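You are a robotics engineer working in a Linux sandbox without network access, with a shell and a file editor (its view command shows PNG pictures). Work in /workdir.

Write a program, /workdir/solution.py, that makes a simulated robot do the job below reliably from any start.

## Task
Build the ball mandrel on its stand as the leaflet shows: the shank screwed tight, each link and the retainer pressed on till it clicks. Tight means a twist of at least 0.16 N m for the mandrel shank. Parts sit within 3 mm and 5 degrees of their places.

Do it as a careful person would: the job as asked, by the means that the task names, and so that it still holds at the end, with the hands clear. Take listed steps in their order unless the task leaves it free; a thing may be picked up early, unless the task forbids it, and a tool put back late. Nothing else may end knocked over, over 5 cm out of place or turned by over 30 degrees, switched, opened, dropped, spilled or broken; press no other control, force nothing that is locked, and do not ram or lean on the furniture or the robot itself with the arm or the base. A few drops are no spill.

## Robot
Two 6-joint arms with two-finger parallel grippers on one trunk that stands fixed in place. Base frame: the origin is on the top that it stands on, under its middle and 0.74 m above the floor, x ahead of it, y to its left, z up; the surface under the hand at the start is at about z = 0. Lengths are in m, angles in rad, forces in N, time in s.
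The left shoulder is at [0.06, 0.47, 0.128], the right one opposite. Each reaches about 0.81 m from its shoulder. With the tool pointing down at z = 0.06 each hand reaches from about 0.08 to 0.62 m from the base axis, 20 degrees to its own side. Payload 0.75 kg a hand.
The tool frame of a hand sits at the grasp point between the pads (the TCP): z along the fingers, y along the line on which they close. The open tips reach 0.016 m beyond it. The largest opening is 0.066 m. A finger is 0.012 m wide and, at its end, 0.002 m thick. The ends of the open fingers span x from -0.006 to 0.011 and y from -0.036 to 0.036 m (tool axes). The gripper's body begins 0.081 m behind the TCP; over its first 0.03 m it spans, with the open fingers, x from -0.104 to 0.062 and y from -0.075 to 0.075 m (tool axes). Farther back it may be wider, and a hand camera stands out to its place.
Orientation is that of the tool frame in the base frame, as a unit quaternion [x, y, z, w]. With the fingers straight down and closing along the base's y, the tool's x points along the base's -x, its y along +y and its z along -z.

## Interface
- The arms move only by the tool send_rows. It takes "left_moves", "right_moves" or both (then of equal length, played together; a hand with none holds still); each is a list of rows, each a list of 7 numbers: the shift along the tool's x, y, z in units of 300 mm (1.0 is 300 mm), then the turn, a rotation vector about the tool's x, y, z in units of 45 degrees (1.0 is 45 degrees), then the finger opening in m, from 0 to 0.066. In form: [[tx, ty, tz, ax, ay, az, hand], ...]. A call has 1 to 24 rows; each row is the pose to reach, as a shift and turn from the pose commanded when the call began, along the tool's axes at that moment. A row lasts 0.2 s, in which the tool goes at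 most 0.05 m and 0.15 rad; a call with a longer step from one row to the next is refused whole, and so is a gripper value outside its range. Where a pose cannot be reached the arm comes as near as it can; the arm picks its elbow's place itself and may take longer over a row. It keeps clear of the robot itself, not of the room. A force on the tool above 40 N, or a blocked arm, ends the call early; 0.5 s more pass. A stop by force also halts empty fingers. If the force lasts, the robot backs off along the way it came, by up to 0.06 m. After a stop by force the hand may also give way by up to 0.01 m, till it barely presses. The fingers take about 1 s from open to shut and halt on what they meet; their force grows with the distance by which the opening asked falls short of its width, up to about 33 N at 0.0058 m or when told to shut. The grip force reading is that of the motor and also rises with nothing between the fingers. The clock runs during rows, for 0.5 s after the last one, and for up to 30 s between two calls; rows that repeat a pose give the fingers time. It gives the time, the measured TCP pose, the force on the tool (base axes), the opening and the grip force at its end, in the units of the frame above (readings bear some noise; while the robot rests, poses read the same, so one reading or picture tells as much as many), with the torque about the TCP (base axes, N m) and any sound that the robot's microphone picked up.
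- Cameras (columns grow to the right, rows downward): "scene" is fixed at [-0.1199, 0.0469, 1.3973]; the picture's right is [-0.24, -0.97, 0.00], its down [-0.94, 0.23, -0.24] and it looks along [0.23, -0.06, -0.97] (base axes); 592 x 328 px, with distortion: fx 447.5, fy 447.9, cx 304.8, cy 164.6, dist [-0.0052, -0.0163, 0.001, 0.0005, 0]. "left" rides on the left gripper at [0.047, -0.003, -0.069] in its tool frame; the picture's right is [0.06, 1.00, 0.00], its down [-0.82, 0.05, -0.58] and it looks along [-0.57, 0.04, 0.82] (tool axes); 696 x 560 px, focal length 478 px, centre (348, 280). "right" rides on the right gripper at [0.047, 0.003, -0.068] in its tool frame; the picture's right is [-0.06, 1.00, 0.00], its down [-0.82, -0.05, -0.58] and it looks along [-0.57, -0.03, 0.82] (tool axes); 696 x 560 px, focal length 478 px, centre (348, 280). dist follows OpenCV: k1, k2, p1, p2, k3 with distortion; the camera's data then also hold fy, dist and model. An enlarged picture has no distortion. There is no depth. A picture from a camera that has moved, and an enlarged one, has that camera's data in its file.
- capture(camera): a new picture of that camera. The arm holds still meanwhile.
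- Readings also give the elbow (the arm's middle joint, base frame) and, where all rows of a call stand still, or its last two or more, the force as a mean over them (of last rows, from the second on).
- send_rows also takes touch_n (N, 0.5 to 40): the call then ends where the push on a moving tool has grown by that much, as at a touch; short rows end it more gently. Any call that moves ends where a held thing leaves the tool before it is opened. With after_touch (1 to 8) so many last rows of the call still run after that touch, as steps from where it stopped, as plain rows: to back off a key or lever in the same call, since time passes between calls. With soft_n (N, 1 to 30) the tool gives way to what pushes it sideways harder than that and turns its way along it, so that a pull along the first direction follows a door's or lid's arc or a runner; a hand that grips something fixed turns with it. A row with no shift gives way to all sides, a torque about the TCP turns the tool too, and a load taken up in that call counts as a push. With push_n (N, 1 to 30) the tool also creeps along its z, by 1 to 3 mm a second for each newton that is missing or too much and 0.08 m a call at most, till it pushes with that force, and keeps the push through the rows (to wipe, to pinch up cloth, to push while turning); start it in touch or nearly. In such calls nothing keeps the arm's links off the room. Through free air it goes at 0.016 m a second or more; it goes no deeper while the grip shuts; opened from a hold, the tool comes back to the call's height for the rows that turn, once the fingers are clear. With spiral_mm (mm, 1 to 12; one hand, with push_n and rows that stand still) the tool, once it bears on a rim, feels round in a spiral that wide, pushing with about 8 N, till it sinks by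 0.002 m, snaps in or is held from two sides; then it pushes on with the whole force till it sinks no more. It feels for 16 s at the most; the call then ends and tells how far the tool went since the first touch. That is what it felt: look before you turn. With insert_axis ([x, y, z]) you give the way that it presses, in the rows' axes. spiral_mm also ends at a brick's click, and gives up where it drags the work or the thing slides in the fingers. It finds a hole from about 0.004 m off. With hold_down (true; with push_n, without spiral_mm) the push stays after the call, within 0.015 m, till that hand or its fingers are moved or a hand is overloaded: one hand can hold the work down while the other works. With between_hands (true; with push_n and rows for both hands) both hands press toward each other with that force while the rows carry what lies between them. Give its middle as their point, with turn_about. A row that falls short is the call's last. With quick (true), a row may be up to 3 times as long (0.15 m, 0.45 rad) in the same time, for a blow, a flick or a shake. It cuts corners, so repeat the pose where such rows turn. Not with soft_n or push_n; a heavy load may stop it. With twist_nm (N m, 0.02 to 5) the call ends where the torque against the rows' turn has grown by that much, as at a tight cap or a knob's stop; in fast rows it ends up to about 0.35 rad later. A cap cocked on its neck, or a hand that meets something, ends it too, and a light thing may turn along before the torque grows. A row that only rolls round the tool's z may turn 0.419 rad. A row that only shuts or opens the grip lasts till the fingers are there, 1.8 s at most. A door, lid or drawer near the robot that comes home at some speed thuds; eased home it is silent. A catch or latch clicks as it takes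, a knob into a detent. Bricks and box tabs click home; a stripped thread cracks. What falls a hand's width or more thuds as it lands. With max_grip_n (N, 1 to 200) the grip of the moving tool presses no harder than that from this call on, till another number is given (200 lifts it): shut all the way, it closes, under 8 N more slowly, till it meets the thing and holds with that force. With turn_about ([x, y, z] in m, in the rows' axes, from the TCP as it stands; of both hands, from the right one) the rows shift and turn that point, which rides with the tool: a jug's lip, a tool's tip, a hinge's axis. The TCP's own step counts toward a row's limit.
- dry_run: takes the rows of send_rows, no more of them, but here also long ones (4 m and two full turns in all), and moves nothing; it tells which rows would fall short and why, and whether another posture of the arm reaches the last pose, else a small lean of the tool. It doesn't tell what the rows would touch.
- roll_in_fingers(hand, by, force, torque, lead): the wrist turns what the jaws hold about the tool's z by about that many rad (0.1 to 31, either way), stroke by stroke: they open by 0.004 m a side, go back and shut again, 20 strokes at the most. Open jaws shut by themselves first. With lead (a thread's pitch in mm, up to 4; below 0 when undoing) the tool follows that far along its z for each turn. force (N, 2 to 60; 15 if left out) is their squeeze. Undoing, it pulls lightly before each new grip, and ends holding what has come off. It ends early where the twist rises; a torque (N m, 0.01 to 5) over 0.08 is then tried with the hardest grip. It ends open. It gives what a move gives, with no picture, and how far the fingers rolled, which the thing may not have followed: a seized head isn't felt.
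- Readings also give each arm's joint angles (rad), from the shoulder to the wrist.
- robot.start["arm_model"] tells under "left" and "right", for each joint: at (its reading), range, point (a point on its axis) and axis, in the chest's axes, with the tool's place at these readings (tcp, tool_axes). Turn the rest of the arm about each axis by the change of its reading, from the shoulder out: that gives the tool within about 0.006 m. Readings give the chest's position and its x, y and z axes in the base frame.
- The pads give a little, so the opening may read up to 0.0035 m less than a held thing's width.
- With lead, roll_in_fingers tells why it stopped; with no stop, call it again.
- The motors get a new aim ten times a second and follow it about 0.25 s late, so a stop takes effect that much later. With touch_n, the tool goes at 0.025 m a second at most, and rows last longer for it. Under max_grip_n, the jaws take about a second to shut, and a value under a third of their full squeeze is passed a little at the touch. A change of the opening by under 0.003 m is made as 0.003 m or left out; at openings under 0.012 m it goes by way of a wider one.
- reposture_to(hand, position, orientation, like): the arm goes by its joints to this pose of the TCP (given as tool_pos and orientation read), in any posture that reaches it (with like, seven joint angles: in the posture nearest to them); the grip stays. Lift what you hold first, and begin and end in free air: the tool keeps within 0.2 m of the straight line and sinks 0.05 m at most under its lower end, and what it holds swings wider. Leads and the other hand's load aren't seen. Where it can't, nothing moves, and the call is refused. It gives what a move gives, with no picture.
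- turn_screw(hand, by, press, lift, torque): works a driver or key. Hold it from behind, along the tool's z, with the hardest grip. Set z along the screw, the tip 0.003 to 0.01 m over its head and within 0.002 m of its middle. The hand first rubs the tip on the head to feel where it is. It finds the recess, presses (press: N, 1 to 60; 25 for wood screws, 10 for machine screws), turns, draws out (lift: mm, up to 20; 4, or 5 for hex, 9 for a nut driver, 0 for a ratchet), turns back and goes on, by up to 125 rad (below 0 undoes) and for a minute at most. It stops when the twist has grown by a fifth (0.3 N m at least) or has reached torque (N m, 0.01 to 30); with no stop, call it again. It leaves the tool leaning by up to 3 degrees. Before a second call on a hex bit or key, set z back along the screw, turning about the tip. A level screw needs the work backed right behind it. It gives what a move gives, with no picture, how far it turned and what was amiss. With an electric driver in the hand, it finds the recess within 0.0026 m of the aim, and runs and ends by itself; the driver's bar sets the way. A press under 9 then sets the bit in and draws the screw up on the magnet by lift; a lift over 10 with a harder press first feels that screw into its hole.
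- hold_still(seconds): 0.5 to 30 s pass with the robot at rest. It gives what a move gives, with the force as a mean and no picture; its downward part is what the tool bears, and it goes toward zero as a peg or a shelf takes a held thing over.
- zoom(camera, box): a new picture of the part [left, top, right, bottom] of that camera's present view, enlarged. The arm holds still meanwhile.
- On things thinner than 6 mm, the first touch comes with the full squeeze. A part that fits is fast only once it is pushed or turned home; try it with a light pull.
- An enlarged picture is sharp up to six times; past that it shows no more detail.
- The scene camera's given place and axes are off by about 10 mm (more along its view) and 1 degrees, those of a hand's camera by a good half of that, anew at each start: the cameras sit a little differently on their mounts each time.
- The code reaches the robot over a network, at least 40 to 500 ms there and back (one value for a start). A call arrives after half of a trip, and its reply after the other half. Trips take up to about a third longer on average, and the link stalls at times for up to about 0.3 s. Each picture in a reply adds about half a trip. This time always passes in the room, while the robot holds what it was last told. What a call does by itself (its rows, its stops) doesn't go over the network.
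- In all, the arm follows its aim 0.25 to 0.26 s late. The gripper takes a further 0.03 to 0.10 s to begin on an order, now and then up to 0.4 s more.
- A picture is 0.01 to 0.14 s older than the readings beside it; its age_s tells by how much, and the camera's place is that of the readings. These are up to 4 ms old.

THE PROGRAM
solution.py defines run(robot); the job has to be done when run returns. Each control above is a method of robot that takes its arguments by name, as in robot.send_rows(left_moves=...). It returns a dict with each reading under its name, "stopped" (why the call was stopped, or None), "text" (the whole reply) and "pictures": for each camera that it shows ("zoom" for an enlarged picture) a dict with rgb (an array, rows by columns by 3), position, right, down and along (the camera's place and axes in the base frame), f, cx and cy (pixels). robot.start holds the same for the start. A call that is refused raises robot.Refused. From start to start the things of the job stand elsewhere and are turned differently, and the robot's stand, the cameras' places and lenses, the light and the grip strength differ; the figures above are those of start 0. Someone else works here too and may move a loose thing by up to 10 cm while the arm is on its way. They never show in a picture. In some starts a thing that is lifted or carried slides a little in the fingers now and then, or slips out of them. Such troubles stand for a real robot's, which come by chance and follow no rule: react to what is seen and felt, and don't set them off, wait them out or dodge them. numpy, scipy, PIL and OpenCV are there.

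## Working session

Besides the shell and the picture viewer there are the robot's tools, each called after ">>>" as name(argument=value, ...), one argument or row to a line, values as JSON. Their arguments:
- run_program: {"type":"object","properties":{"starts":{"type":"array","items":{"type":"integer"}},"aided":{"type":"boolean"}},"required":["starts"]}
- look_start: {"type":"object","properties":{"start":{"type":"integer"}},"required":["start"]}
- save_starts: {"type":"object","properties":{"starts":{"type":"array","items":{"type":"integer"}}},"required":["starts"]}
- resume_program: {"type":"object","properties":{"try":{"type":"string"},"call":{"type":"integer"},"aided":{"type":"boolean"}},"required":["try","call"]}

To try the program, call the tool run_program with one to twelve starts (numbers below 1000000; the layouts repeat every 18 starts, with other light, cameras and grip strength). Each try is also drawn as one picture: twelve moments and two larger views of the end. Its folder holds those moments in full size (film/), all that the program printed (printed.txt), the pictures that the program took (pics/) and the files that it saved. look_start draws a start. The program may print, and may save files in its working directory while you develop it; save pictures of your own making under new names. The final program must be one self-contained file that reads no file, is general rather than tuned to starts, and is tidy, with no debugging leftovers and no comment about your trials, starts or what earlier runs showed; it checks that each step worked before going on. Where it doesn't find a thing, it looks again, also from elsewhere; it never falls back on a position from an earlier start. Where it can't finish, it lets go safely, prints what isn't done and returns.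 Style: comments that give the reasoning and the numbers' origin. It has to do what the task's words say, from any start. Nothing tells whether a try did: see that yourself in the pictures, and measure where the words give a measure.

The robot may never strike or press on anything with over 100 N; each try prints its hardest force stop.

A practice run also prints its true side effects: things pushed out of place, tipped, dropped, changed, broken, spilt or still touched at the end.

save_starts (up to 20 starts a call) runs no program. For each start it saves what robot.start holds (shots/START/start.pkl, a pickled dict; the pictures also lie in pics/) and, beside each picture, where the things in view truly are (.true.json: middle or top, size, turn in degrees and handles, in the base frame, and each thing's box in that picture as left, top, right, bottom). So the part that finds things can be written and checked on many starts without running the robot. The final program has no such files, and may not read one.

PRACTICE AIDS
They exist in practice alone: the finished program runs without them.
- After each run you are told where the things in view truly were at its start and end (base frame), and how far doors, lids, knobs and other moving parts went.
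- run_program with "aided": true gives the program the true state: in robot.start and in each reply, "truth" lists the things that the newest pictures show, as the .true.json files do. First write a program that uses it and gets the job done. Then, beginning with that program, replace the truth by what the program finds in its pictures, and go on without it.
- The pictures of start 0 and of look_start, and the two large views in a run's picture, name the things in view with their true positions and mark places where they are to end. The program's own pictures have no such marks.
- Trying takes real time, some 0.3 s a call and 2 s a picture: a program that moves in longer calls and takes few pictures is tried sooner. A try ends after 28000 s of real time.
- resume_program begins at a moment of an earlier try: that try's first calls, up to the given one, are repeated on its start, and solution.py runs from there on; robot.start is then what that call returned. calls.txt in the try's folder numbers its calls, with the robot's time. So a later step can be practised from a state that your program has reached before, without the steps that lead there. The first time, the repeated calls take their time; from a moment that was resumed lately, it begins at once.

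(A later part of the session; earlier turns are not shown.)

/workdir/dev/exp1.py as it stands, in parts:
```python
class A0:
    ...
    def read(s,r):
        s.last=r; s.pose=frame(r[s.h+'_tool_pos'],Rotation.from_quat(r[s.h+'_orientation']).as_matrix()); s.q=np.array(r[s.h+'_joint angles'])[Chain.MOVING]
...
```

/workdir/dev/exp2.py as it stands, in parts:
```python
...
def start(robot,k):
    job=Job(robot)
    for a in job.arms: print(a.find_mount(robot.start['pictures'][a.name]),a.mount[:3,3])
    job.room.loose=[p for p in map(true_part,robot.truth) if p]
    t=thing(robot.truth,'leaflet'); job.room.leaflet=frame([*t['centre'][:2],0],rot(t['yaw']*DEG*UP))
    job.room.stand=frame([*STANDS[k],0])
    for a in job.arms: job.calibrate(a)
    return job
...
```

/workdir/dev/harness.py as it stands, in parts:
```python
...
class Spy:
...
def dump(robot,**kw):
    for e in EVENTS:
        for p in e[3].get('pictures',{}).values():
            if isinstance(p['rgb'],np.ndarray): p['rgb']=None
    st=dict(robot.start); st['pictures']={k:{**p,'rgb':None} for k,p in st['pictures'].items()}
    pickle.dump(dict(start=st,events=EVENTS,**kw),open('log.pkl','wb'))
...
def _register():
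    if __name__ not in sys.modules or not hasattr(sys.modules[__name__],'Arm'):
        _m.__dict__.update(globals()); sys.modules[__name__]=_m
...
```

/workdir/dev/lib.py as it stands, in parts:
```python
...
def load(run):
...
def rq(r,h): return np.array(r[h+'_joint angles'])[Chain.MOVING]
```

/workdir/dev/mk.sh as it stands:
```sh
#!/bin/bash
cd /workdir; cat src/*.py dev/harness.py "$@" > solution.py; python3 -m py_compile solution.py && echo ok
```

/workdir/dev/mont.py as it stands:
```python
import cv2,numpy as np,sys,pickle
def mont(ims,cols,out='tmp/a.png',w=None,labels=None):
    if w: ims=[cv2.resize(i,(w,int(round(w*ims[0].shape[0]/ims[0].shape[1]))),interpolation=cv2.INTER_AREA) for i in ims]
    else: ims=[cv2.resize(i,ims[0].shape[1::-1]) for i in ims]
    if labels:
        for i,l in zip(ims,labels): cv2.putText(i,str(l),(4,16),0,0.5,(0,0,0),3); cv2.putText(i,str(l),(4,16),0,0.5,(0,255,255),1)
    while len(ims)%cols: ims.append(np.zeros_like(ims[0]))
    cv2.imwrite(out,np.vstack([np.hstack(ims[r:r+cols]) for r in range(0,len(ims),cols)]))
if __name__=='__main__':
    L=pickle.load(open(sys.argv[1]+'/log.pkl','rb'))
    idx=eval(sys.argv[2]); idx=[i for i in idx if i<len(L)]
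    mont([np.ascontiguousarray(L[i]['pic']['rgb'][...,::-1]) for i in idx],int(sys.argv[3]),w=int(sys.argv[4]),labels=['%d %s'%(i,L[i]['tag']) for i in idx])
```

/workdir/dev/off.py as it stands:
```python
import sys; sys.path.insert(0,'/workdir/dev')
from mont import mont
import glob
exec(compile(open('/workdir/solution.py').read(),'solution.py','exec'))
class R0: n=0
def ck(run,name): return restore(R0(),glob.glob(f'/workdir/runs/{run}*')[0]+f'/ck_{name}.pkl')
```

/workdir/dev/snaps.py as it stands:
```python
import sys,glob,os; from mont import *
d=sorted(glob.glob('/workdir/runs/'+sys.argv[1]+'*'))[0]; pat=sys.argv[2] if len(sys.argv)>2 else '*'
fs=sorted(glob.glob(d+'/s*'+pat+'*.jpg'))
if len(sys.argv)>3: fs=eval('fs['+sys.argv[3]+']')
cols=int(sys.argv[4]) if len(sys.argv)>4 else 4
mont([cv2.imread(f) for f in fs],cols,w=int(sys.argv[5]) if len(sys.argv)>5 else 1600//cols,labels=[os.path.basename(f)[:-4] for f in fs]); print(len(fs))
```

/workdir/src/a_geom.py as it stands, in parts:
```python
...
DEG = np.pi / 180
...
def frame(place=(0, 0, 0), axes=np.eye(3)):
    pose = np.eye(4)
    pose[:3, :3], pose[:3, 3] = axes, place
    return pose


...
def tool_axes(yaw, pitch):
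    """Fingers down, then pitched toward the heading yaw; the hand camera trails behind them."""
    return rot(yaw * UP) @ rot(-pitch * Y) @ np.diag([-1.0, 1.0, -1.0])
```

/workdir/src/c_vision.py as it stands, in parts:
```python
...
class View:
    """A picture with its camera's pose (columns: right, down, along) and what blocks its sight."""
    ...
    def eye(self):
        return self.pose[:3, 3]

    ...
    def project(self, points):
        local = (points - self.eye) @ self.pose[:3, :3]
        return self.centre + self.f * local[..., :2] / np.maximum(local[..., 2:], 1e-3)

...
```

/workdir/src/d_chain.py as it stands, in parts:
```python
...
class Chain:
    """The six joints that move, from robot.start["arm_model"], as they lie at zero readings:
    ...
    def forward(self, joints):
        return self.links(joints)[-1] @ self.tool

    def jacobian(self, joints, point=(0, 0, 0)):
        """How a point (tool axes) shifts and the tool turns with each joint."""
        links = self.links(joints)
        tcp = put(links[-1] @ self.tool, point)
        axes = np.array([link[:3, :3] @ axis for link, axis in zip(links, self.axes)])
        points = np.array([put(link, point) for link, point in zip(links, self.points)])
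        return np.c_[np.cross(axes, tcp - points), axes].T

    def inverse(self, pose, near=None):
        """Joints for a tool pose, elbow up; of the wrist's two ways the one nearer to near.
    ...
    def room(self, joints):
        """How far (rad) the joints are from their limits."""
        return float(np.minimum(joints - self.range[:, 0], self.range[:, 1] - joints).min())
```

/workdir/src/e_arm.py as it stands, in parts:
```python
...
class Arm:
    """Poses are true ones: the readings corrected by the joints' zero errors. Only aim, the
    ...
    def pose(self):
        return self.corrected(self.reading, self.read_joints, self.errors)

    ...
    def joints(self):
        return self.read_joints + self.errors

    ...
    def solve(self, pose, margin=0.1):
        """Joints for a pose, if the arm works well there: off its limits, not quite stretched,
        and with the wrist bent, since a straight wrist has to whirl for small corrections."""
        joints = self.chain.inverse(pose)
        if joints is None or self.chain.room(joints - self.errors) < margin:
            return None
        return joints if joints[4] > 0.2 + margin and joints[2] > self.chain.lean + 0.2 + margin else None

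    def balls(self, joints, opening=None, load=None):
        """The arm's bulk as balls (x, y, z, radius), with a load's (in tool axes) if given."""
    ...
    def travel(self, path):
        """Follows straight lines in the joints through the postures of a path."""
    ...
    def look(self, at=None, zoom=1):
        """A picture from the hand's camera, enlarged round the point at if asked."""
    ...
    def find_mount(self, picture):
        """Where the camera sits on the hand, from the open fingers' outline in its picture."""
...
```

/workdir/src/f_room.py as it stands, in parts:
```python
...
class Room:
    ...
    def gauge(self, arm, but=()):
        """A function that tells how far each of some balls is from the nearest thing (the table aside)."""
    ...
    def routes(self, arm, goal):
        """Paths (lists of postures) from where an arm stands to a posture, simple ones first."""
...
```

>>> resume_program(
  try="018_start0",
  call=326,
  aided=true,
)

```text
start 0: the program crashed; ended at 624 s after 106 calls; force stops 1, the hardest at 40 N; side effects: mdl link end is still touched; picture: runs/019_start0/film.png
truly, at the start (base frame, m): mandrel ball middle [0.378, 0.243, 0.009], turned 76.0 degrees; mandrel ball middle [0.248, 0.221, 0.009], turned -169.0 degrees; mandrel ball middle [0.172, 0.333, 0.009], turned -177.0 degrees; mandrel shank middle [0.141, 0.006, 0.019], turned 127.0 degrees; steel mandrel link middle [0.39, -0.117, 0.01], turned -103.0 degrees; black mandrel link middle [0.383, -0.007, 0.01], turned -112.0 degrees; blue ball retainer middle [0.127, -0.337, 0.009], turned -135.0 degrees; leaflet middle [0.633, 0.098, 0.133], turned -95.0 degrees
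truly, at the end (base frame, m): mandrel ball middle [0.288, 0.028, 0.109], turned 41.0 degrees; mandrel ball middle [0.288, 0.028, 0.141], turned -30.0 degrees; mandrel ball middle [0.172, 0.333, 0.009], turned -177.0 degrees; mandrel shank middle [0.288, 0.028, 0.084], turned 165.0 degrees; steel mandrel link middle [0.288, 0.028, 0.139], turned 144.0 degrees; black mandrel link middle [0.288, 0.026, 0.173], turned 140.0 degrees; blue ball retainer middle [0.127, -0.337, 0.009], turned -135.0 degrees; leaflet middle [0.633, 0.098, 0.133], turned -95.0 degrees
 True 1 [-0.   0.2  0.5 -0.1  0.2 -0. ]
checkpoint aligned_4 call 417
    [  0.    0.1 -13.4  -0.1   0.2  -0. ] lag [-2.8 -1.2 -3.3] [-0.2 -2.7 -0. ] 
    [  0.4   0.2 -12.2  -0.   -0.    0. ] lag [-2.3 -0.9 -5.1] [-0.4  0.1  1.4] 
    [ 0.4 -0.2 -7.6  0.5 -0.1 -0. ] lag [-2.1 -1.2 -3.8] [ -0.7 -10.3   0.3] 
    [ 0.5  0.  -6.1  0.1  0.3  0.1] lag [-1.7 -1.2 -4.5] [0.2 3.6 1.2] 
    [ 0.8  0.3 -4.3  0.2 -0.1  0.1] lag [-1. -1. -5.] [-0.8 -3.8  0.7] 
    [ 1.  -0.3 -3.  -0.3 -0.1  0.1] lag [-0.9 -1.6 -5.9] [-1.2 -3.7  2. ] 
    [ 1.3 -0.2 -1.  -0.1 -0.1  0.1] lag [-0.6 -1.5 -6.2] [-1.3 -7.7  2. ] 
    [ 1.2 -0.2 -0.9 -0.2  0.1  0.1] lag [-0.7 -1.5 -8.3] [-1.8 -4.2  3.9] 
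 held 0.54 pad pt [ 4.1  0.  12. ] axis [-0.978 -0.003 -0.21 ] theta 77.9 w 0.0232
  top 0.83 [-2.05 -0.24  0.13] cam [-0.98  0.88 -1.59] [-0.5 -1.4  0. ]
  eye top 0.65 [1.9  1.73 2.63] cam [ 0.49  1.67 -3.25] [-1.8  1.1  0.1]
  eye part 0.81 cam [-1.12  0.05  4.31] tilt [-0.7  1.4  0. ] fix [-1.1  0.4 -0.3] cos 0.94
depth 9.1 d [-0.2 -0.8  0.6] -> [-1.  -0.7  0.4]
checkpoint lowered_4 call 427
 [ 0.9 -0.5  1.4 -0.2  0.3  0.2]
  below 0.77 [2.46 2.97 2.75] cam [ 0.22  1.33 -4.54] [-1.6  0.7  0.1]
  inspect black link 0.77 up 0.56 cam [-0.09  0.53  1.37] tilt [ 1.  -0.4 -0. ] [[0.288, 0.028, 0.109], [0.288, 0.028, 0.141], [0.288, 0.028, 0.084], [0.288, 0.028, 0.139], [0.288, 0.028, 0.172]]
checkpoint released_5 call 430
Traceback (most recent call last):
  File "solution.py", line 1145, in run
    arm,g=press(job,part,.012); eye=job.other(arm)
          ~~~~~^^^^^^^^^^^^^^^
  File "solution.py", line 1130, in press
    arm,g=job.from_above(part,h+.004,0.032); eye=job.other(arm); job.watch(eye); job.inspect(eye); job.g=g; checkpoint(job,'above_%d'%len(job.room.stack))
          ~~~~~~~~~~~~~~^^^^^^^^^^^^^^^^^^^
  File "solution.py", line 1090, in from_above
    opts=[]; arm=min(s.arms,key=lambda a:norm(a.chain.shoulder-part.middle)); s.park(s.other(arm))
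                                                                              ~~~~~~^^^^^^^^^^^^^^
  File "solution.py", line 940, in park
    if abs(q-arm.joints).max()>0.1 and not s.room.go(arm,q): raise Trouble('park')
                                                             ^^^^^^^^^^^^^^^^^^^^^
<run_path>.Trouble: park
```

```bash
cd /workdir && cut -c1-200 runs/019_start0/printed.txt | grep -v '^ held\|^ hover' | head -220; python3 dev/snaps.py 019 '*' ':' 8 200
```

```text
pick ball left 30 [ 0.84  0.41  1.83  0.13  1.41 -2.94]
 seen 0.97 [ 7.5 -0.1  1.5  0.3  0.3  0. ]
 seen 0.97 [ 0.1  0.1  0.9  0.2  0.3 -0. ]
 at grasp False [-0.   0.2 -1.8  0.1  0.3  0.4]
 shut 0.0362 33.1  [ 0.1  0.1 -2.   0.1  0.2  0.4]
carry -60 [ 1.09  0.18  1.68 -0.03  0.77  0.06]
watch right -120 0.3 0.24
  top 0.77 [-0.67  0.44  0.39] cam [-0.33  0.04 -0.83] [-0.2 -0.5 -0.3]
  eye top 0.77 [ 1.42 -1.4   1.64] cam [-1.93  1.47 -0.89] [ 0.2 -0.5 -0.4]
  eye part 0.93 cam [-1.   -0.93 -2.39] tilt [ 0.1  0.1 -0. ] fix [ 0.6 -0.9 -0.7] cos -0.76
  top 0.74 [-0.67  0.53  0.52] cam [-0.28  0.11 -0.96] [-0.5 -0.6  0. ]
  eye top 0.79 [ 1.55 -1.34  1.57] cam [-2.    1.44 -0.75] [ 0.3 -0.5 -0.4]
  eye part 0.96 cam [-0.83 -0.42 -2.56] tilt [0.2 0.1 0. ] fix [ 0.5 -0.8 -0.6] cos -0.75
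checkpoint aligned_3 call 365
    [ -0.4   2.2 -30.4   0.2   0.    0. ] lag [ 0.7 -0.4 -0.2] [ 2.5 -3.1  1.3] 
    [  0.6   0.1 -26.3  -0.3  -0.1  -0. ] lag [ 1.1 -0.6  4.1] [ 3.6 -6.1  0.3] 
    [  0.4   0.3 -26.4  -0.2  -0.   -0.1] lag [ 1.5 -0.4  2.6] [ 3.4 -5.8  0.7] 
    [  0.2   0.7 -26.5  -0.    0.1   0. ] lag [ 1.7 -0.1 -0.8] [ 0.7 -1.9  0.8] 
    [ -0.3  -0.1 -26.1  -0.2  -0.1  -0.2] lag [ 1.4 -0.5 -3.4] [-0.9  1.3  0. ] 
    [  0.1  -0.8 -22.1  -0.6  -0.6  -0.3] lag [ 1.6 -1.3 -2.9] [-2.7  3.7 -1. ] 
    [ -1.8   0.8 -21.4  -0.   -0.   -0.1] lag [-0.1 -0.  -4.5] [ 0.8 -1.5  2. ] 
  top 0.71 [-0.76  0.84  0.74] cam [-0.19  0.18 -1.33] [-0.8 -0.6  0. ]
  eye top 0.76 [ 1.37 -1.76  1.71] cam [-2.09  1.43 -1.23] [ 0.5 -0.7 -0.4]
  eye part 0.97 cam [-0.58 -0.44 -1.86] tilt [0.2 0.1 0. ] fix [ 0.3 -0.5 -0.4] cos -0.75
depth 6.6 d [-1.1  1.3  1.2] -> [-1.1  1.4  1.2]
checkpoint lowered_3 call 374
 [ -1.8   1.1 -19.9   0.1   0.1  -0.2]
  below 0.64 [ 1.49 -1.55  1.6 ] cam [-2.07  1.4  -0.96] [-0.1 -0.3 -0.3]
  inspect ball 0.84 up 0.17 cam [ 0.04  0.16 -2.32] tilt [ 0.2 -0.1  0. ] [[0.288, 0.028, 0.109], [0.288, 0.028, 0.141], [0.288, 0.028, 0.084], [0.288, 0.028, 0.139]]
checkpoint released_4 call 377
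pick black link right 78 [0.92 0.61 1.45 0.18 0.67 2.76]
 seen 0.83 [ 5.6  1.  -3.  -1.3  0.5 -0.2]
 seen 0.82 [-0.  -0.1 -2.5 -0.8  0.3 -0.2]
 at grasp True [ 0.1 -0.4 -0.7 -0.1  0.  -0.3]
 shut 0.0232 33.0  [ 0.9  0.3 -0.   0.3 -0.1 -0.1]
carry -20 [ 1.5   0.92  0.82 -1.3   1.8   1.81]
watch left 50 0.3 0.36
  top 0.76 [-2.62  0.16 -0.25] cam [-0.84  0.76 -2.38] [ 0.  -0.3 -0.4]
  eye top 0.69 [ 0.7  -0.63  1.46] cam [ 0.9   1.44 -0.39] [-1.1  0.8  0.2]
  eye part 0.82 cam [-2.97 -0.66  2.03] tilt [-0.7  0.8  0. ] fix [-2.8  1.2 -0.7] cos 0.94
  top 0.87 [-2.89  0.33 -0.17] cam [-0.77  1.01 -2.62] [ 0.3  0.1 -0. ]
  eye top 0.69 [ 0.6  -0.63  1.4 ] cam [ 0.82  1.4  -0.31] [-1.   0.8  0.2]
  eye part 0.79 cam [-2.81 -1.04  0.03] tilt [-0.5  0.8 -0. ] fix [-2.7  1.1 -0.8] cos 0.94
checkpoint aligned_4 call 417
    [  0.    0.1 -13.4  -0.1   0.2  -0. ] lag [-2.8 -1.2 -3.3] [-0.2 -2.7 -0. ] 
    [  0.4   0.2 -12.2  -0.   -0.    0. ] lag [-2.3 -0.9 -5.1] [-0.4  0.1  1.4] 
    [ 0.4 -0.2 -7.6  0.5 -0.1 -0. ] lag [-2.1 -1.2 -3.8] [ -0.7 -10.3   0.3] 
    [ 0.5  0.  -6.1  0.1  0.3  0.1] lag [-1.7 -1.2 -4.5] [0.2 3.6 1.2] 
    [ 0.8  0.3 -4.3  0.2 -0.1  0.1] lag [-1. -1. -5.] [-0.8 -3.8  0.7] 
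    [ 1.  -0.3 -3.  -0.3 -0.1  0.1] lag [-0.9 -1.6 -5.9] [-1.2 -3.7  2. ] 
    [ 1.3 -0.2 -1.  -0.1 -0.1  0.1] lag [-0.6 -1.5 -6.2] [-1.3 -7.7  2. ] 
    [ 1.2 -0.2 -0.9 -0.2  0.1  0.1] lag [-0.7 -1.5 -8.3] [-1.8 -4.2  3.9] 
  top 0.83 [-2.05 -0.24  0.13] cam [-0.98  0.88 -1.59] [-0.5 -1.4  0. ]
  eye top 0.65 [1.9  1.73 2.63] cam [ 0.49  1.67 -3.25] [-1.8  1.1  0.1]
  eye part 0.81 cam [-1.12  0.05  4.31] tilt [-0.7  1.4  0. ] fix [-1.1  0.4 -0.3] cos 0.94
depth 9.1 d [-0.2 -0.8  0.6] -> [-1.  -0.7  0.4]
checkpoint lowered_4 call 427
 [ 0.9 -0.5  1.4 -0.2  0.3  0.2]
  below 0.77 [2.46 2.97 2.75] cam [ 0.22  1.33 -4.54] [-1.6  0.7  0.1]
  inspect black link 0.77 up 0.56 cam [-0.09  0.53  1.37] tilt [ 1.  -0.4 -0. ] [[0.288, 0.028, 0.109], [0.288, 0.028, 0.141], [0.288, 0.028, 0.084], [0.288, 0.028, 0.139], [0.288, 0.028, 0.172]]
checkpoint released_5 call 430
Traceback (most recent call last):
  File "solution.py", line 1145, in run
    arm,g=press(job,part,.012); eye=job.other(arm)
          ~~~~~^^^^^^^^^^^^^^^
  File "solution.py", line 1130, in press
    arm,g=job.from_above(part,h+.004,0.032); eye=job.other(arm); job.watch(eye); job.inspect(eye); job.g=g; checkpoint(job,'above_%d'%len(job.room.stack))
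          ~~~~~~~~~~~~~~^^^^^^^^^^^^^^^^^^^
  File "solution.py", line 1090, in from_above
    opts=[]; arm=min(s.arms,key=lambda a:norm(a.chain.shoulder-part.middle)); s.park(s.other(arm))
                                                                              ~~~~~~^^^^^^^^^^^^^^
  File "solution.py", line 940, in park
    if abs(q-arm.joints).max()>0.1 and not s.room.go(arm,q): raise Trouble('park')
                                                             ^^^^^^^^^^^^^^^^^^^^^
<run_path>.Trouble: park
22
```

```bash
cd /workdir && cat > dev/t1.py <<'E'
exec(open('/workdir/dev/off.py').read())
job=ck('019','released_5'); arm=job.arms[1]; room=job.room
print(arm.joints.round(2),arm.pose[:3,3],arm.pose[:3,2],arm.opening)
goal=arm.solve(frame([0.27,0.40*arm.side,0.24],tool_axes(-0.3*arm.side,0)))
path=next(room.routes(arm,goal)); print([p.round(2) for p in path])
d=room.gauge(arm); last=arm.joints
for q in path:
    for j in np.linspace(last,q,12):
        b=arm.balls(j); k=d(b).argmin(); print(arm.chain.forward(j)[:3,3].round(3),k,round(d(b)[k]*1e3,1))
    last=q
L=pickle.load(open('runs/019_start0/log.pkl','rb'))
for e in L['events'][-2:]: print(e[0],e[1],np.array(e[2]['right_moves']).round(3)[:6],e[3]['text'][-900:])
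E
python3 dev/t1.py
```

```text
[ 1.59  1.01  0.64 -1.33  1.91  1.73] [0.2341 0.0478 0.1735] [ 0.9212 -0.3336 -0.2005] 0.0392
[array([ 0.32, -0.45,  1.97,  0.  ,  1.62,  0.02])]
[0.234 0.047 0.173] 26 -11.6
[0.286 0.012 0.19 ] 6 -8.0
[ 0.328 -0.032  0.206] 9 3.9
[ 0.36  -0.082  0.219] 14 34.1
[ 0.38  -0.135  0.23 ] 14 81.9
[ 0.389 -0.189  0.239] 29 85.3
[ 0.386 -0.24   0.245] 29 85.8
[ 0.375 -0.287  0.249] 29 86.1
[ 0.355 -0.327  0.25 ] 29 86.4
[ 0.329 -0.36   0.249] 29 86.4
[ 0.3   -0.384  0.246] 29 86.4
[ 0.27 -0.4   0.24] 29 86.2
431 dry_run [[-0.061 -0.013  0.08   0.057  0.068 -0.082  0.039]
 [-0.107 -0.04   0.162  0.106  0.147 -0.168  0.039]
 [-0.151 -0.075  0.239  0.148  0.231 -0.25   0.039]
 [-0.192 -0.117  0.313  0.182  0.318 -0.327  0.039]
 [-0.23  -0.166  0.382  0.209  0.408 -0.398  0.039]
 [-0.265 -0.221  0.445  0.229  0.5   -0.464  0.039]] every row is in reach
432 send_rows [[-0.071 -0.018  0.097  0.067  0.083 -0.1    0.039]
 [-0.125 -0.054  0.193  0.124  0.18  -0.202  0.039]
 [-0.176 -0.1    0.284  0.169  0.282 -0.297  0.039]
 [-0.223 -0.156  0.368  0.205  0.39  -0.384  0.039]
 [-0.265 -0.221  0.445  0.229  0.5   -0.464  0.039]
 [-0.303 -0.293  0.513  0.241  0.613 -0.536  0.039]] rce: [-6.2, 1.8, -3.3]
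left_ft_torque: [-0.08, -0.14, 0.13]
left_gripper_width: 0.0522
left_grasp_force: 0.1
left_joint angles: [0.391, 0.342, 0.0, 1.222, 0.672, 1.747, -1.733]
left_elbow: [0.2049, 0.41, 0.3909]
right_tool_pos: [0.3059, -0.0084, 0.1987]
right_orientation: [0.095, 0.84, -0.202, 0.495]
right_ft_force: [0.0, -11.6, 2.5]
right_ft_torque: [0.08, 0.05, -0.09]
right_gripper_width: 0.0432
right_grasp_force: 0.3
right_joint angles: [1.412, 0.792, 0.0, 0.819, -1.093, 1.861, 1.484]
right_elbow: [0.0999, -0.2181, 0.2959]
right joints allow a turn about the tool's z of: [1.571, -4.538]
chest position: [0.0001, -0.0001, 0.1279]
chest axes: [[1.0, 0.0, 0.0], [0.0, 1.0, 0.0], [0.0, 0.0, 1.0]]
stops so far: 1, the hardest at 40 N
stopped in row 5 (right hand): the force on the tool passed its limit at 40 N (the readings are from after the stop); the commanded pose is now the measured one
```

View /workdir/runs/019_start0/film.png

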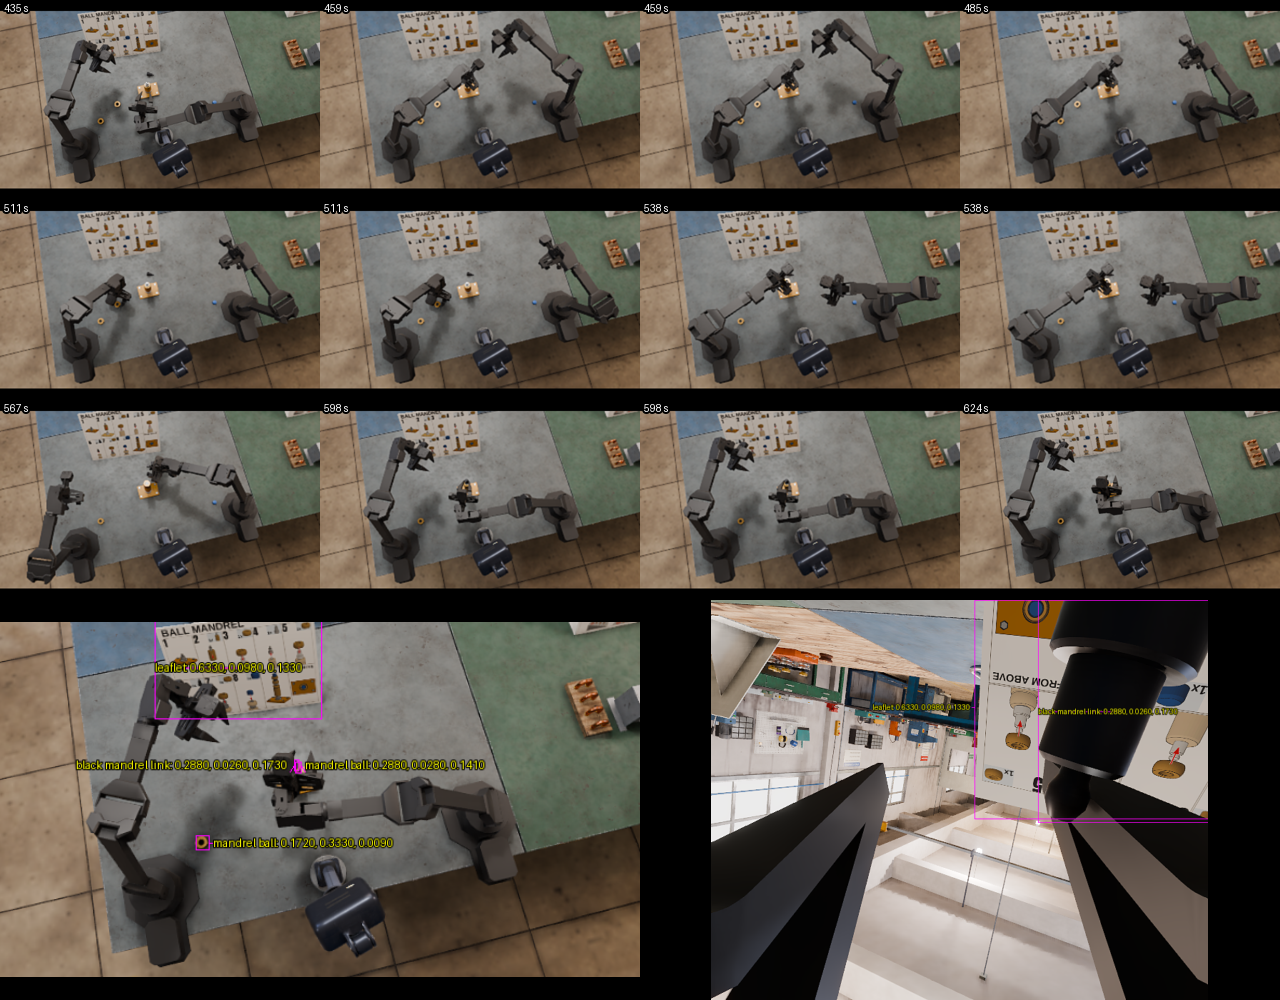

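```bash
cd /workdir && python3 - <<'E'
import sys; sys.path.insert(0,'dev')
from mont import *
import pickle,json
ims=[]
for k in range(18):
    S=pickle.load(open(f'shots/{k}/start.pkl','rb')); p=S['pictures']['scene']
    ims.append(np.ascontiguousarray(p['rgb'][...,::-1]))
    T=json.load(open(f'shots/{k}/pics/000_scene.true.json')); T=T if isinstance(T,list) else T['things']
    L=[t for t in T if 'leaflet' in t['name']]
    print(k,np.round(p['position'],2),np.round(p['along'],2),round(p['f']),p['rgb'].shape,'L',np.round(S['left_tool_pos'],2),'R',np.round(S['right_tool_pos'],2),[(np.round(t['centre'][:2],2),round(t['yaw'])) for t in L])
mont(ims,3,w=592,labels=range(18))
E
```

```text
0 [-0.12  0.05  1.4 ] [ 0.23 -0.06 -0.97] 448 (328, 592, 3) L [0.31 0.17 0.23] R [ 0.34 -0.07  0.23] [(array([0.63, 0.1 ]), -95)]
1 [ 0.09 -0.13  1.04] [ 0.12  0.05 -0.99] 353 (328, 592, 3) L [0.35 0.06 0.23] R [ 0.34 -0.23  0.23] [(array([ 0.6 , -0.07]), -77)]
2 [-0.12  0.07  1.32] [ 0.31 -0.05 -0.95] 448 (328, 592, 3) L [0.31 0.17 0.27] R [ 0.29 -0.04  0.27] [(array([ 0.54, -0.09]), -88)]
3 [-0.05 -0.18  0.98] [ 0.28  0.22 -0.93] 448 (328, 592, 3) L [0.34 0.1  0.23] R [ 0.35 -0.22  0.23] [(array([ 0.56, -0.11]), -88)]
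4 [ 0.38 -0.16  1.09] [-0.27  0.22 -0.94] 448 (328, 592, 3) L [0.38 0.42 0.25] R [ 0.4  -0.47  0.2 ] []
5 [-0.08  0.18  0.96] [ 0.33 -0.2  -0.92] 392 (328, 592, 3) L [0.36 0.21 0.23] R [ 0.33 -0.13  0.23] [(array([0.61, 0.1 ]), -83)]
6 [-0.08 -0.02  1.38] [ 0.2  -0.02 -0.98] 427 (328, 592, 3) L [0.33 0.12 0.23] R [ 0.34 -0.24  0.23] [(array([ 0.59, -0.19]), -97)]
7 [-0.02 -0.12  0.97] [ 0.34  0.07 -0.94] 422 (328, 592, 3) L [0.32 0.15 0.27] R [ 0.36 -0.21  0.23] [(array([0.61, 0.05]), -77)]
8 [-0.06  0.05  1.35] [ 0.2  -0.04 -0.98] 448 (328, 592, 3) L [0.34 0.09 0.26] R [ 0.32 -0.16  0.23] [(array([0.58, 0.06]), -89)]
9 [-0.16  0.19  0.95] [ 0.29 -0.14 -0.95] 323 (328, 592, 3) L [0.29 0.21 0.31] R [ 0.34 -0.09  0.23] [(array([ 0.56, -0.06]), -106)]
10 [-0.17  0.38  0.85] [ 0.36 -0.4  -0.85] 336 (328, 592, 3) L [0.33 0.12 0.26] R [ 0.29 -0.2   0.27] [(array([ 0.48, -0.08]), -95)]
11 [ 0.02 -0.53  0.84] [ 0.25  0.61 -0.75] 428 (328, 592, 3) L [0.34 0.07 0.23] R [ 0.31 -0.17  0.25] [(array([ 0.56, -0.18]), -96)]
12 [-0.07 -0.08  1.05] [ 0.2   0.09 -0.98] 290 (328, 592, 3) L [0.33 0.25 0.26] R [ 0.35 -0.04  0.23] [(array([0.62, 0.05]), -87)]
13 [-0.24  0.53  0.75] [ 0.51 -0.56 -0.66] 448 (328, 592, 3) L [0.35 0.23 0.23] R [ 0.33 -0.14  0.23] [(array([ 0.59, -0.13]), -86)]
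14 [0.73 0.1  0.98] [-0.2  -0.16 -0.97] 368 (328, 592, 3) L [0.34 0.09 0.23] R [ 0.32 -0.16  0.27] [(array([0.18, 0.05]), 90)]
15 [-0.19  0.1   1.03] [ 0.33 -0.09 -0.94] 335 (328, 592, 3) L [0.32 0.15 0.23] R [ 0.28 -0.08  0.27] [(array([ 0.52, -0.13]), -78)]
16 [-0.22  0.03  1.33] [ 0.32  0.01 -0.95] 448 (328, 592, 3) L [0.3  0.19 0.28] R [ 0.27 -0.1   0.29] [(array([ 0.58, -0.06]), -93)]
17 [-0.25  0.38  0.95] [ 0.43 -0.37 -0.83] 426 (328, 592, 3) L [0.35 0.23 0.23] R [ 0.34 -0.11  0.26] [(array([ 0.54, -0.11]), -73)]
```

View /workdir/tmp/a.png

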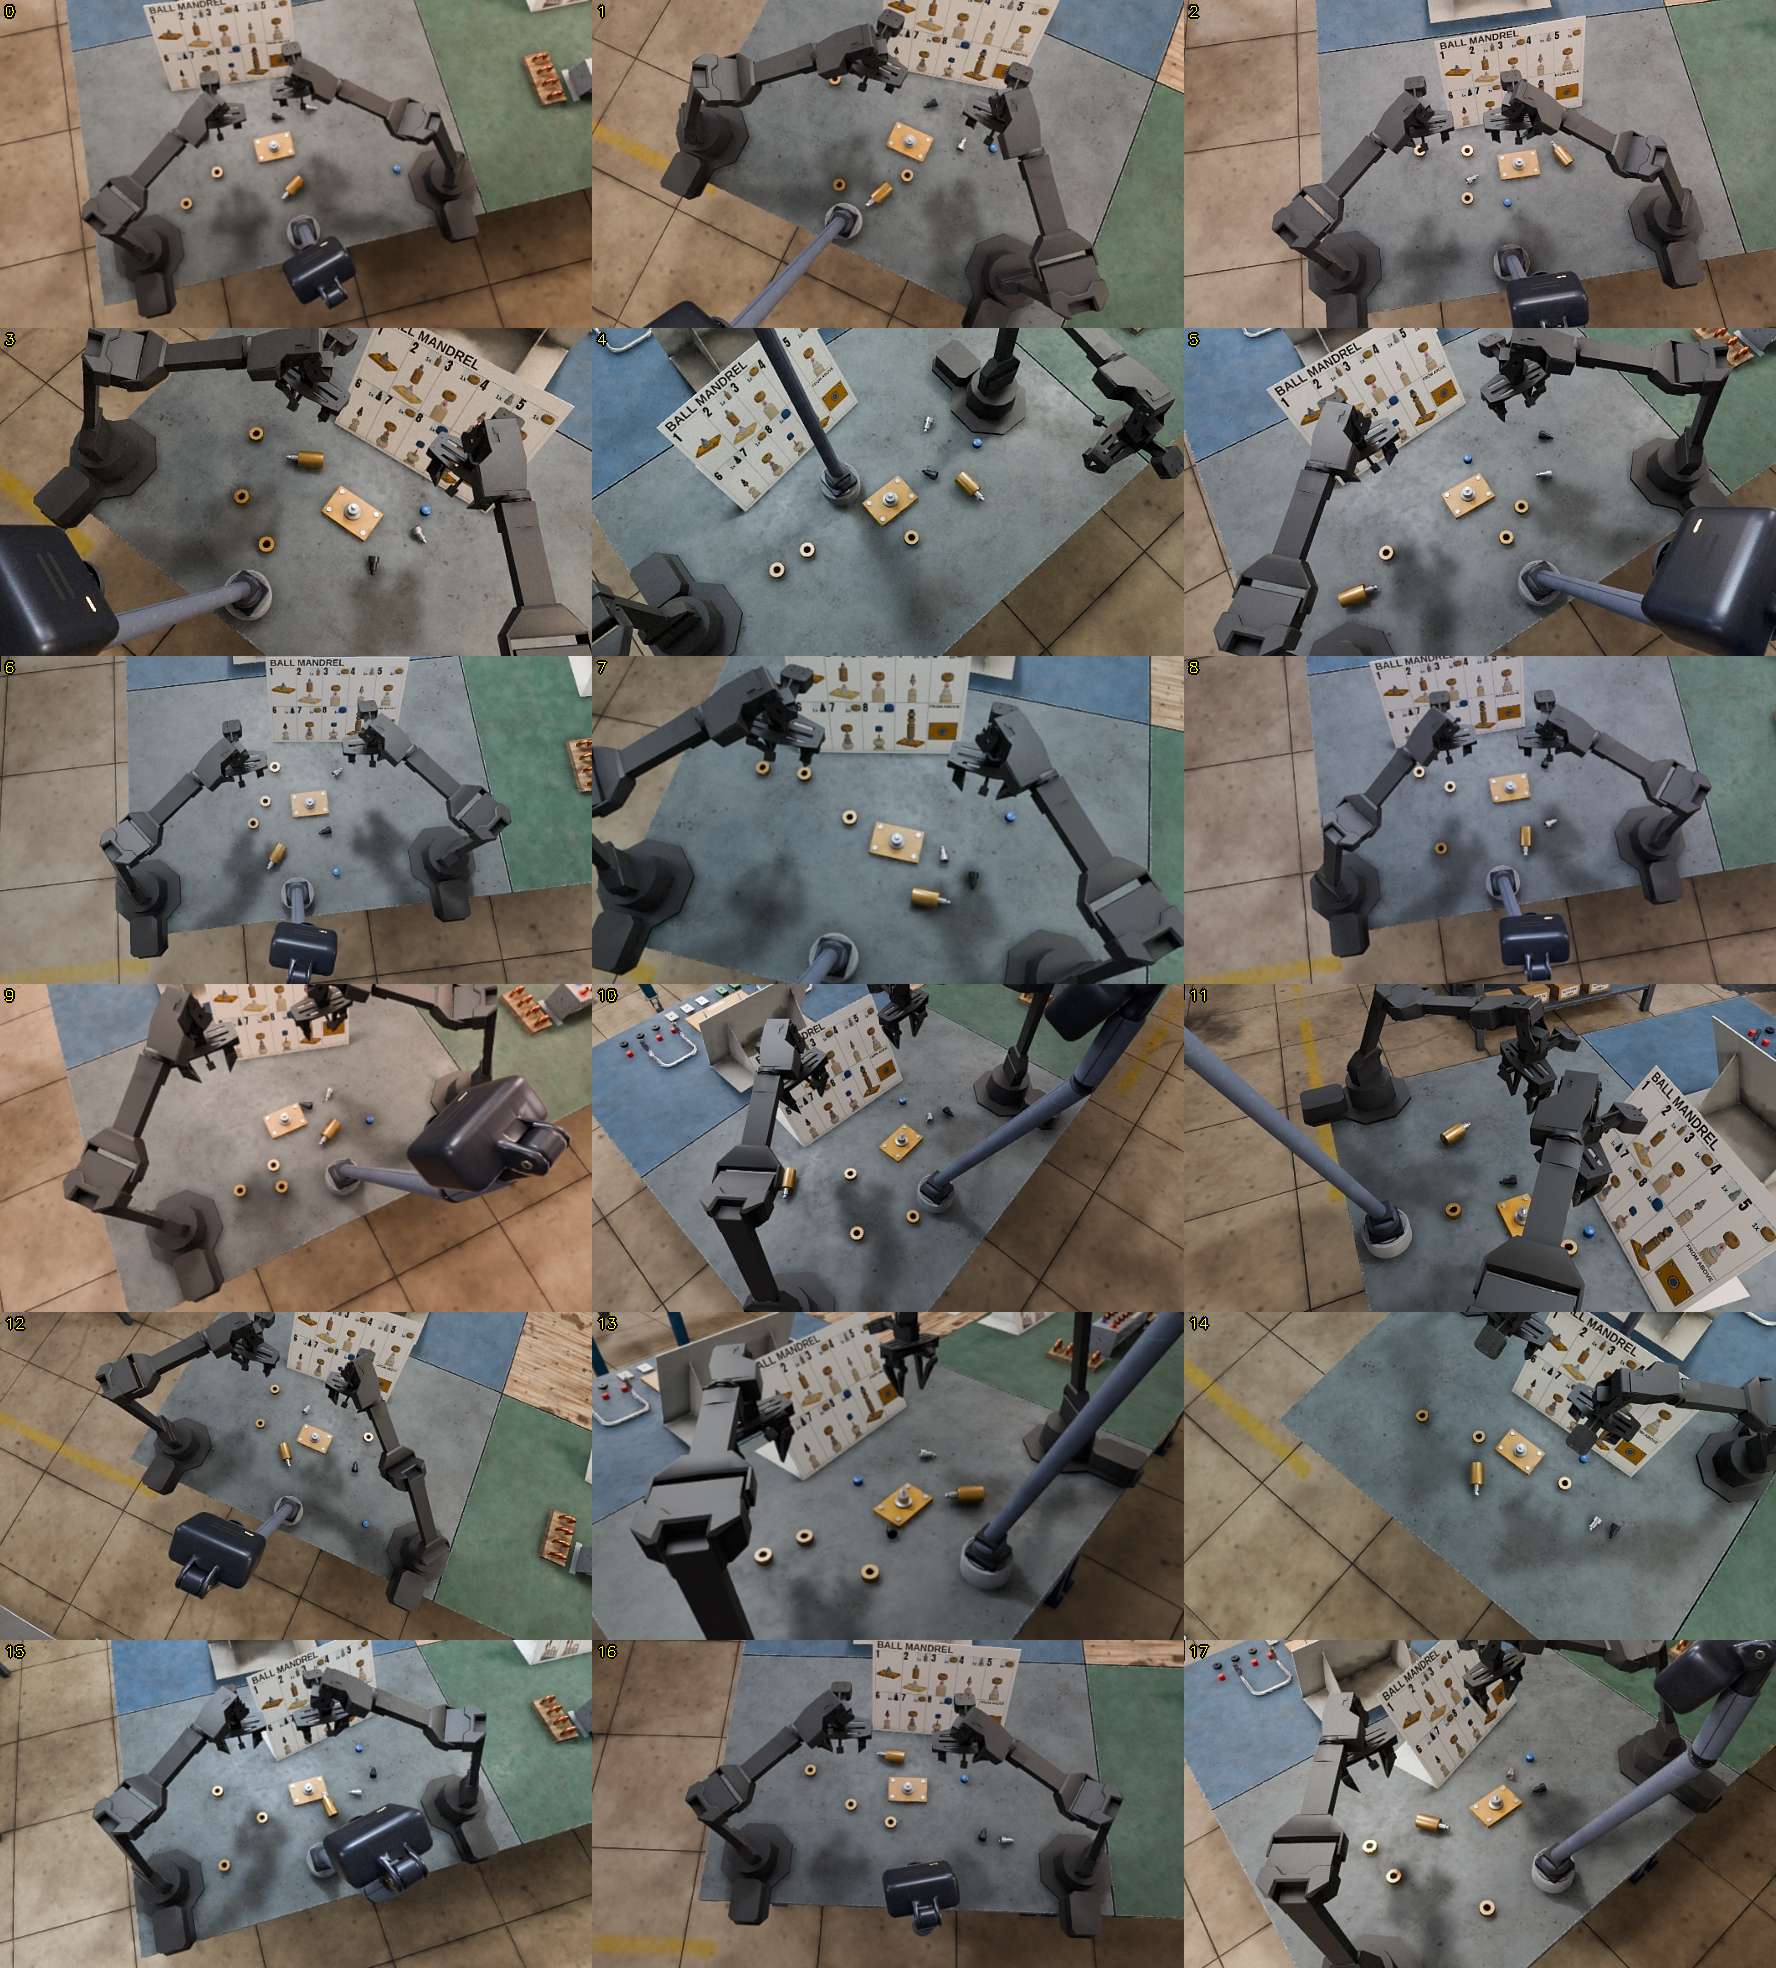

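```bash
cd /workdir && python3 - <<'E'
import pickle
L=pickle.load(open('runs/018_start0/log.pkl','rb'))
for e in L['events']:
    if 'heard' in e[3].get('text',''): print({k:v for k,v in e[3].items() if not k.startswith(('left','right','truth','text'))})
for e in L['events']:
    if e[1]=='zoom': print(e[2],{k:v for k,v in e[3]['pictures']['zoom'].items()},e[3]['text'],list(e[3])); break
L=pickle.load(open('runs/019_start0/log.pkl','rb'))
print({k:v for k,v in L['events'][-1][3].items() if not k.startswith(('left','right','truth','text'))})
S=pickle.load(open('shots/0/start.pkl','rb')); print({k:v for k,v in S['pictures']['scene'].items() if k!='rgb'})
E
python3 - <<'E'
# shoulder-torque signal while lowering
import sys; sys.path.insert(0,'/workdir/dev')
import os; os.chdir('/workdir')
from lib import *
S=pickle.load(open('shots/0/start.pkl','rb'))
for run,h,a,b in (('013','right',74,90),('017','left',231,248),('017','right',286,294),('019','left',366,373),('019','right',418,426)):
    ch=Chain(S['arm_model'][h],frame(S['chest position'])); L=pickle.load(open(glob.glob(f'runs/{run}*')[0]+'/log.pkl','rb')); print(run,h)
    for e in L['events']:
        if a<=e[0]<=b and e[1]=='send_rows':
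            r=e[3]; q=rq(r,h); J=ch.jacobian(q); F=np.array(r.get(h+'_mean force',r[h+'_ft_force'])); tau=J.T@np.r_[F,r[h+'_ft_torque']]
            print('  ',e[0],'z %.1f'%(r[h+'_tool_pos'][2]*1e3),'Fz %.1f'%F[2],'sh %.1f'%(tau[1]/J[2,1]),'el %.1f'%(tau[2]/J[2,2]),q[1:3])
E
```

```text
{'stopped': None, 'clock': 467.5, 'chest position': [0.0001, -0.0001, 0.1279], 'chest axes': [[1.0, 0.0, 0.0002], [0.0, 1.0, 0.0], [-0.0002, 0.0, 1.0]], 'heard': 'snap', 'pictures': {}}
{'camera': 'right', 'box': [234, 147, 462, 330]} {'position': array([ 0.4203, -0.2283,  0.2671]), 'right': array([-0.8948, -0.4428,  0.058 ]), 'down': array([-0.0821,  0.2907,  0.9533]), 'along': array([-0.4389,  0.8482, -0.2965]), 'f': 1459.8, 'cx': 348.0, 'cy': 406.7, 'age_s': 0.015, 'rgb': None} 3.05 times; it has an f, cx and cy of its own ['stopped', 'text', '3.05 times; it has an f, cx and cy of its own', 'truth', 'pictures']
{'stopped': 'stopped in row 5 (right hand): the force on the tool passed its limit at 40 N (the readings are from after the stop); the commanded pose is now the measured one', 'clock': 624.4, 'chest position': [0.0001, -0.0001, 0.1279], 'chest axes': [[1.0, 0.0, 0.0], [0.0, 1.0, 0.0], [0.0, 0.0, 1.0]], 'stops so far': '1, the hardest at 40 N', 'stopped in row 5 (right hand)': 'the force on the tool passed its limit at 40 N (the readings are from after the stop); the commanded pose is now the measured one', 'pictures': {}}
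{'position': array([-0.1199,  0.0469,  1.3973]), 'right': array([-0.2366, -0.9716,  0.    ]), 'down': array([-0.9441,  0.2299, -0.2362]), 'along': array([ 0.2295, -0.0559, -0.9717]), 'f': 447.5, 'cx': 304.8, 'cy': 164.6, 'fy': 447.9, 'dist': array([-0.0052, -0.0163,  0.001 ,  0.0005,  0.    ]), 'model': 'radial', 'age_s': 0.025}
013 right
   74 z 96.1 Fz -3.4 sh -4.1 el -10.6 [0.932 0.923]
   75 z 96.0 Fz -3.1 sh -3.2 el -2.7 [0.934 0.925]
   76 z 95.0 Fz -2.3 sh -2.4 el -2.1 [0.934 0.925]
   77 z 92.0 Fz -2.7 sh -3.4 el -10.6 [0.939 0.925]
   78 z 91.3 Fz -2.2 sh -3.3 el -14.0 [0.942 0.922]
   79 z 91.3 Fz -1.4 sh -1.9 el -5.4 [0.944 0.922]
   80 z 91.2 Fz -1.2 sh -2.3 el -12.3 [0.944 0.92 ]
   81 z 91.2 Fz 0.1 sh -0.9 el -8.3 [0.944 0.92 ]
   82 z 91.2 Fz 0.4 sh -0.4 el -6.7 [0.944 0.918]
   83 z 91.2 Fz 0.4 sh -0.4 el -6.4 [0.944 0.918]
   86 z 89.0 Fz -2.2 sh -3.3 el -11.4 [0.946 0.916]
   87 z 84.0 Fz -3.1 sh -4.1 el -10.9 [0.953 0.918]
   88 z 84.0 Fz -2.3 sh -2.9 el -8.3 [0.953 0.92 ]
   89 z 83.9 Fz 1.3 sh 1.0 el 0.0 [0.955 0.932]
017 left
   231 z 151.1 Fz -0.3 sh -1.2 el 6.3 [0.262 1.517]
   232 z 148.9 Fz -2.5 sh -2.4 el 3.2 [0.26  1.525]
   233 z 148.8 Fz -2.8 sh -2.6 el -2.1 [0.26  1.525]
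   234 z 149.2 Fz 0.2 sh -0.3 el 2.2 [0.26  1.525]
   235 z 149.2 Fz -0.7 sh -0.5 el -3.8 [0.26  1.525]
   236 z 146.3 Fz -0.6 sh -0.1 el -3.5 [0.267 1.525]
   237 z 145.9 Fz 1.8 sh 1.4 el 1.3 [0.267 1.527]
   238 z 143.6 Fz -0.2 sh 0.1 el 0.8 [0.267 1.534]
   239 z 140.1 Fz 0.8 sh 0.3 el 3.2 [0.267 1.545]
   240 z 138.2 Fz 1.0 sh 0.4 el 5.1 [0.267 1.553]
   241 z 137.5 Fz 0.4 sh -0.1 el 3.4 [0.267 1.555]
   242 z 136.5 Fz 2.3 sh 1.9 el 3.4 [0.267 1.559]
   243 z 135.3 Fz 2.3 sh 3.0 el -0.8 [0.272 1.555]
   244 z 130.8 Fz 1.4 sh 1.3 el 0.2 [0.281 1.555]
   245 z 127.3 Fz 2.4 sh 2.0 el 3.1 [0.281 1.567]
   246 z 125.9 Fz 2.4 sh 2.0 el 2.9 [0.283 1.573]
   247 z 123.1 Fz 2.6 sh 2.2 el 4.0 [0.283 1.583]
017 right
   286 z 143.1 Fz 0.4 sh 0.7 el -4.0 [0.929 0.866]
   287 z 142.1 Fz 1.4 sh 1.3 el 2.3 [0.929 0.871]
   288 z 137.6 Fz 0.5 sh 0.3 el 3.3 [0.929 0.887]
   289 z 137.4 Fz 0.9 sh 0.7 el 2.5 [0.93  0.888]
   290 z 136.4 Fz 1.0 sh 1.0 el -3.9 [0.93  0.888]
   291 z 132.1 Fz 2.1 sh 2.0 el -3.5 [0.941 0.887]
   292 z 131.6 Fz 2.2 sh 2.0 el 0.7 [0.941 0.887]
   293 z 130.7 Fz 5.6 sh 5.5 el 5.0 [0.942 0.888]
019 left
   366 z 184.0 Fz 1.3 sh 0.5 el 3.2 [0.148 1.607]
   367 z 179.9 Fz 0.3 sh -0.7 el 4.3 [0.148 1.62 ]
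   368 z 180.0 Fz 0.7 sh -0.4 el 4.3 [0.147 1.62 ]
   369 z 180.1 Fz 0.8 sh 0.5 el 1.9 [0.147 1.62 ]
   370 z 179.7 Fz 0.0 sh 0.6 el -0.4 [0.147 1.621]
   371 z 175.9 Fz -1.0 sh -0.3 el -3.5 [0.154 1.621]
   372 z 175.0 Fz 2.0 sh 1.4 el 2.5 [0.155 1.628]
019 right
   418 z 174.9 Fz -0.0 sh 0.3 el -0.9 [0.899 0.827]
   419 z 173.8 Fz 1.4 sh 1.3 el 1.2 [0.899 0.827]
   420 z 169.2 Fz 0.3 sh 1.2 el -3.7 [0.908 0.827]
   421 z 167.7 Fz 1.2 sh 0.8 el 2.3 [0.908 0.833]
   422 z 166.0 Fz 0.7 sh 0.9 el -1.2 [0.909 0.836]
   423 z 164.7 Fz 2.0 sh 2.1 el 0.1 [0.909 0.836]
   424 z 162.7 Fz 2.0 sh 2.6 el -1.2 [0.913 0.836]
   425 z 162.6 Fz 3.9 sh 4.0 el 1.7 [0.915 0.836]
```

```bash
cd /workdir && cat > dev/collect.py <<'E'
def run(robot):
    robot=Spy(robot); _register()
    try:
        arms=[Arm(robot,n) for n in ('left','right')]
        for a in arms:
            print(a.find_mount(robot.start['pictures'][a.name]))
            q=a.chain.inverse(frame([0.30,0.45*a.side,0.33],tool_axes(-0.08*a.side,0)))
            print(q.round(2),a.travel([a.joints-0.3*np.eye(6)[1],q]))
        v=View(robot.capture(camera='scene')['pictures']['scene'])
        T=list(robot.truth); print(len(T))
        W,H=v.size
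        z=3.0; w,h=W/z,H/z
        pts=[t['centre'] for t in T if 'leaflet' not in t['name']]
        for p in pts:
            u=v.project(np.array(p))+np.random.uniform(-8,8,2); c=np.clip(u-v.size/10,0,v.size*.8)
            robot.zoom(camera='scene',box=[int(x) for x in (*c,*(c+v.size/5))])
        for a in arms:
            for x,y,yaw in ((.3,.3,-60),(.3,.2,-20),(.3,.25,-120)):
                q=a.chain.inverse(frame([x,y*a.side,0.31],tool_axes(yaw*DEG*a.side,-10*DEG)))
                if q is None or a.chain.room(q)<.1: print('no',x,y); continue
                a.travel([q]); a.look()
            a.travel([a.chain.inverse(frame([0.30,0.45*a.side,0.33],tool_axes(-0.08*a.side,0)))])
    finally: dump(robot)
E
dev/mk.sh dev/collect.py
```

```text
ok
```

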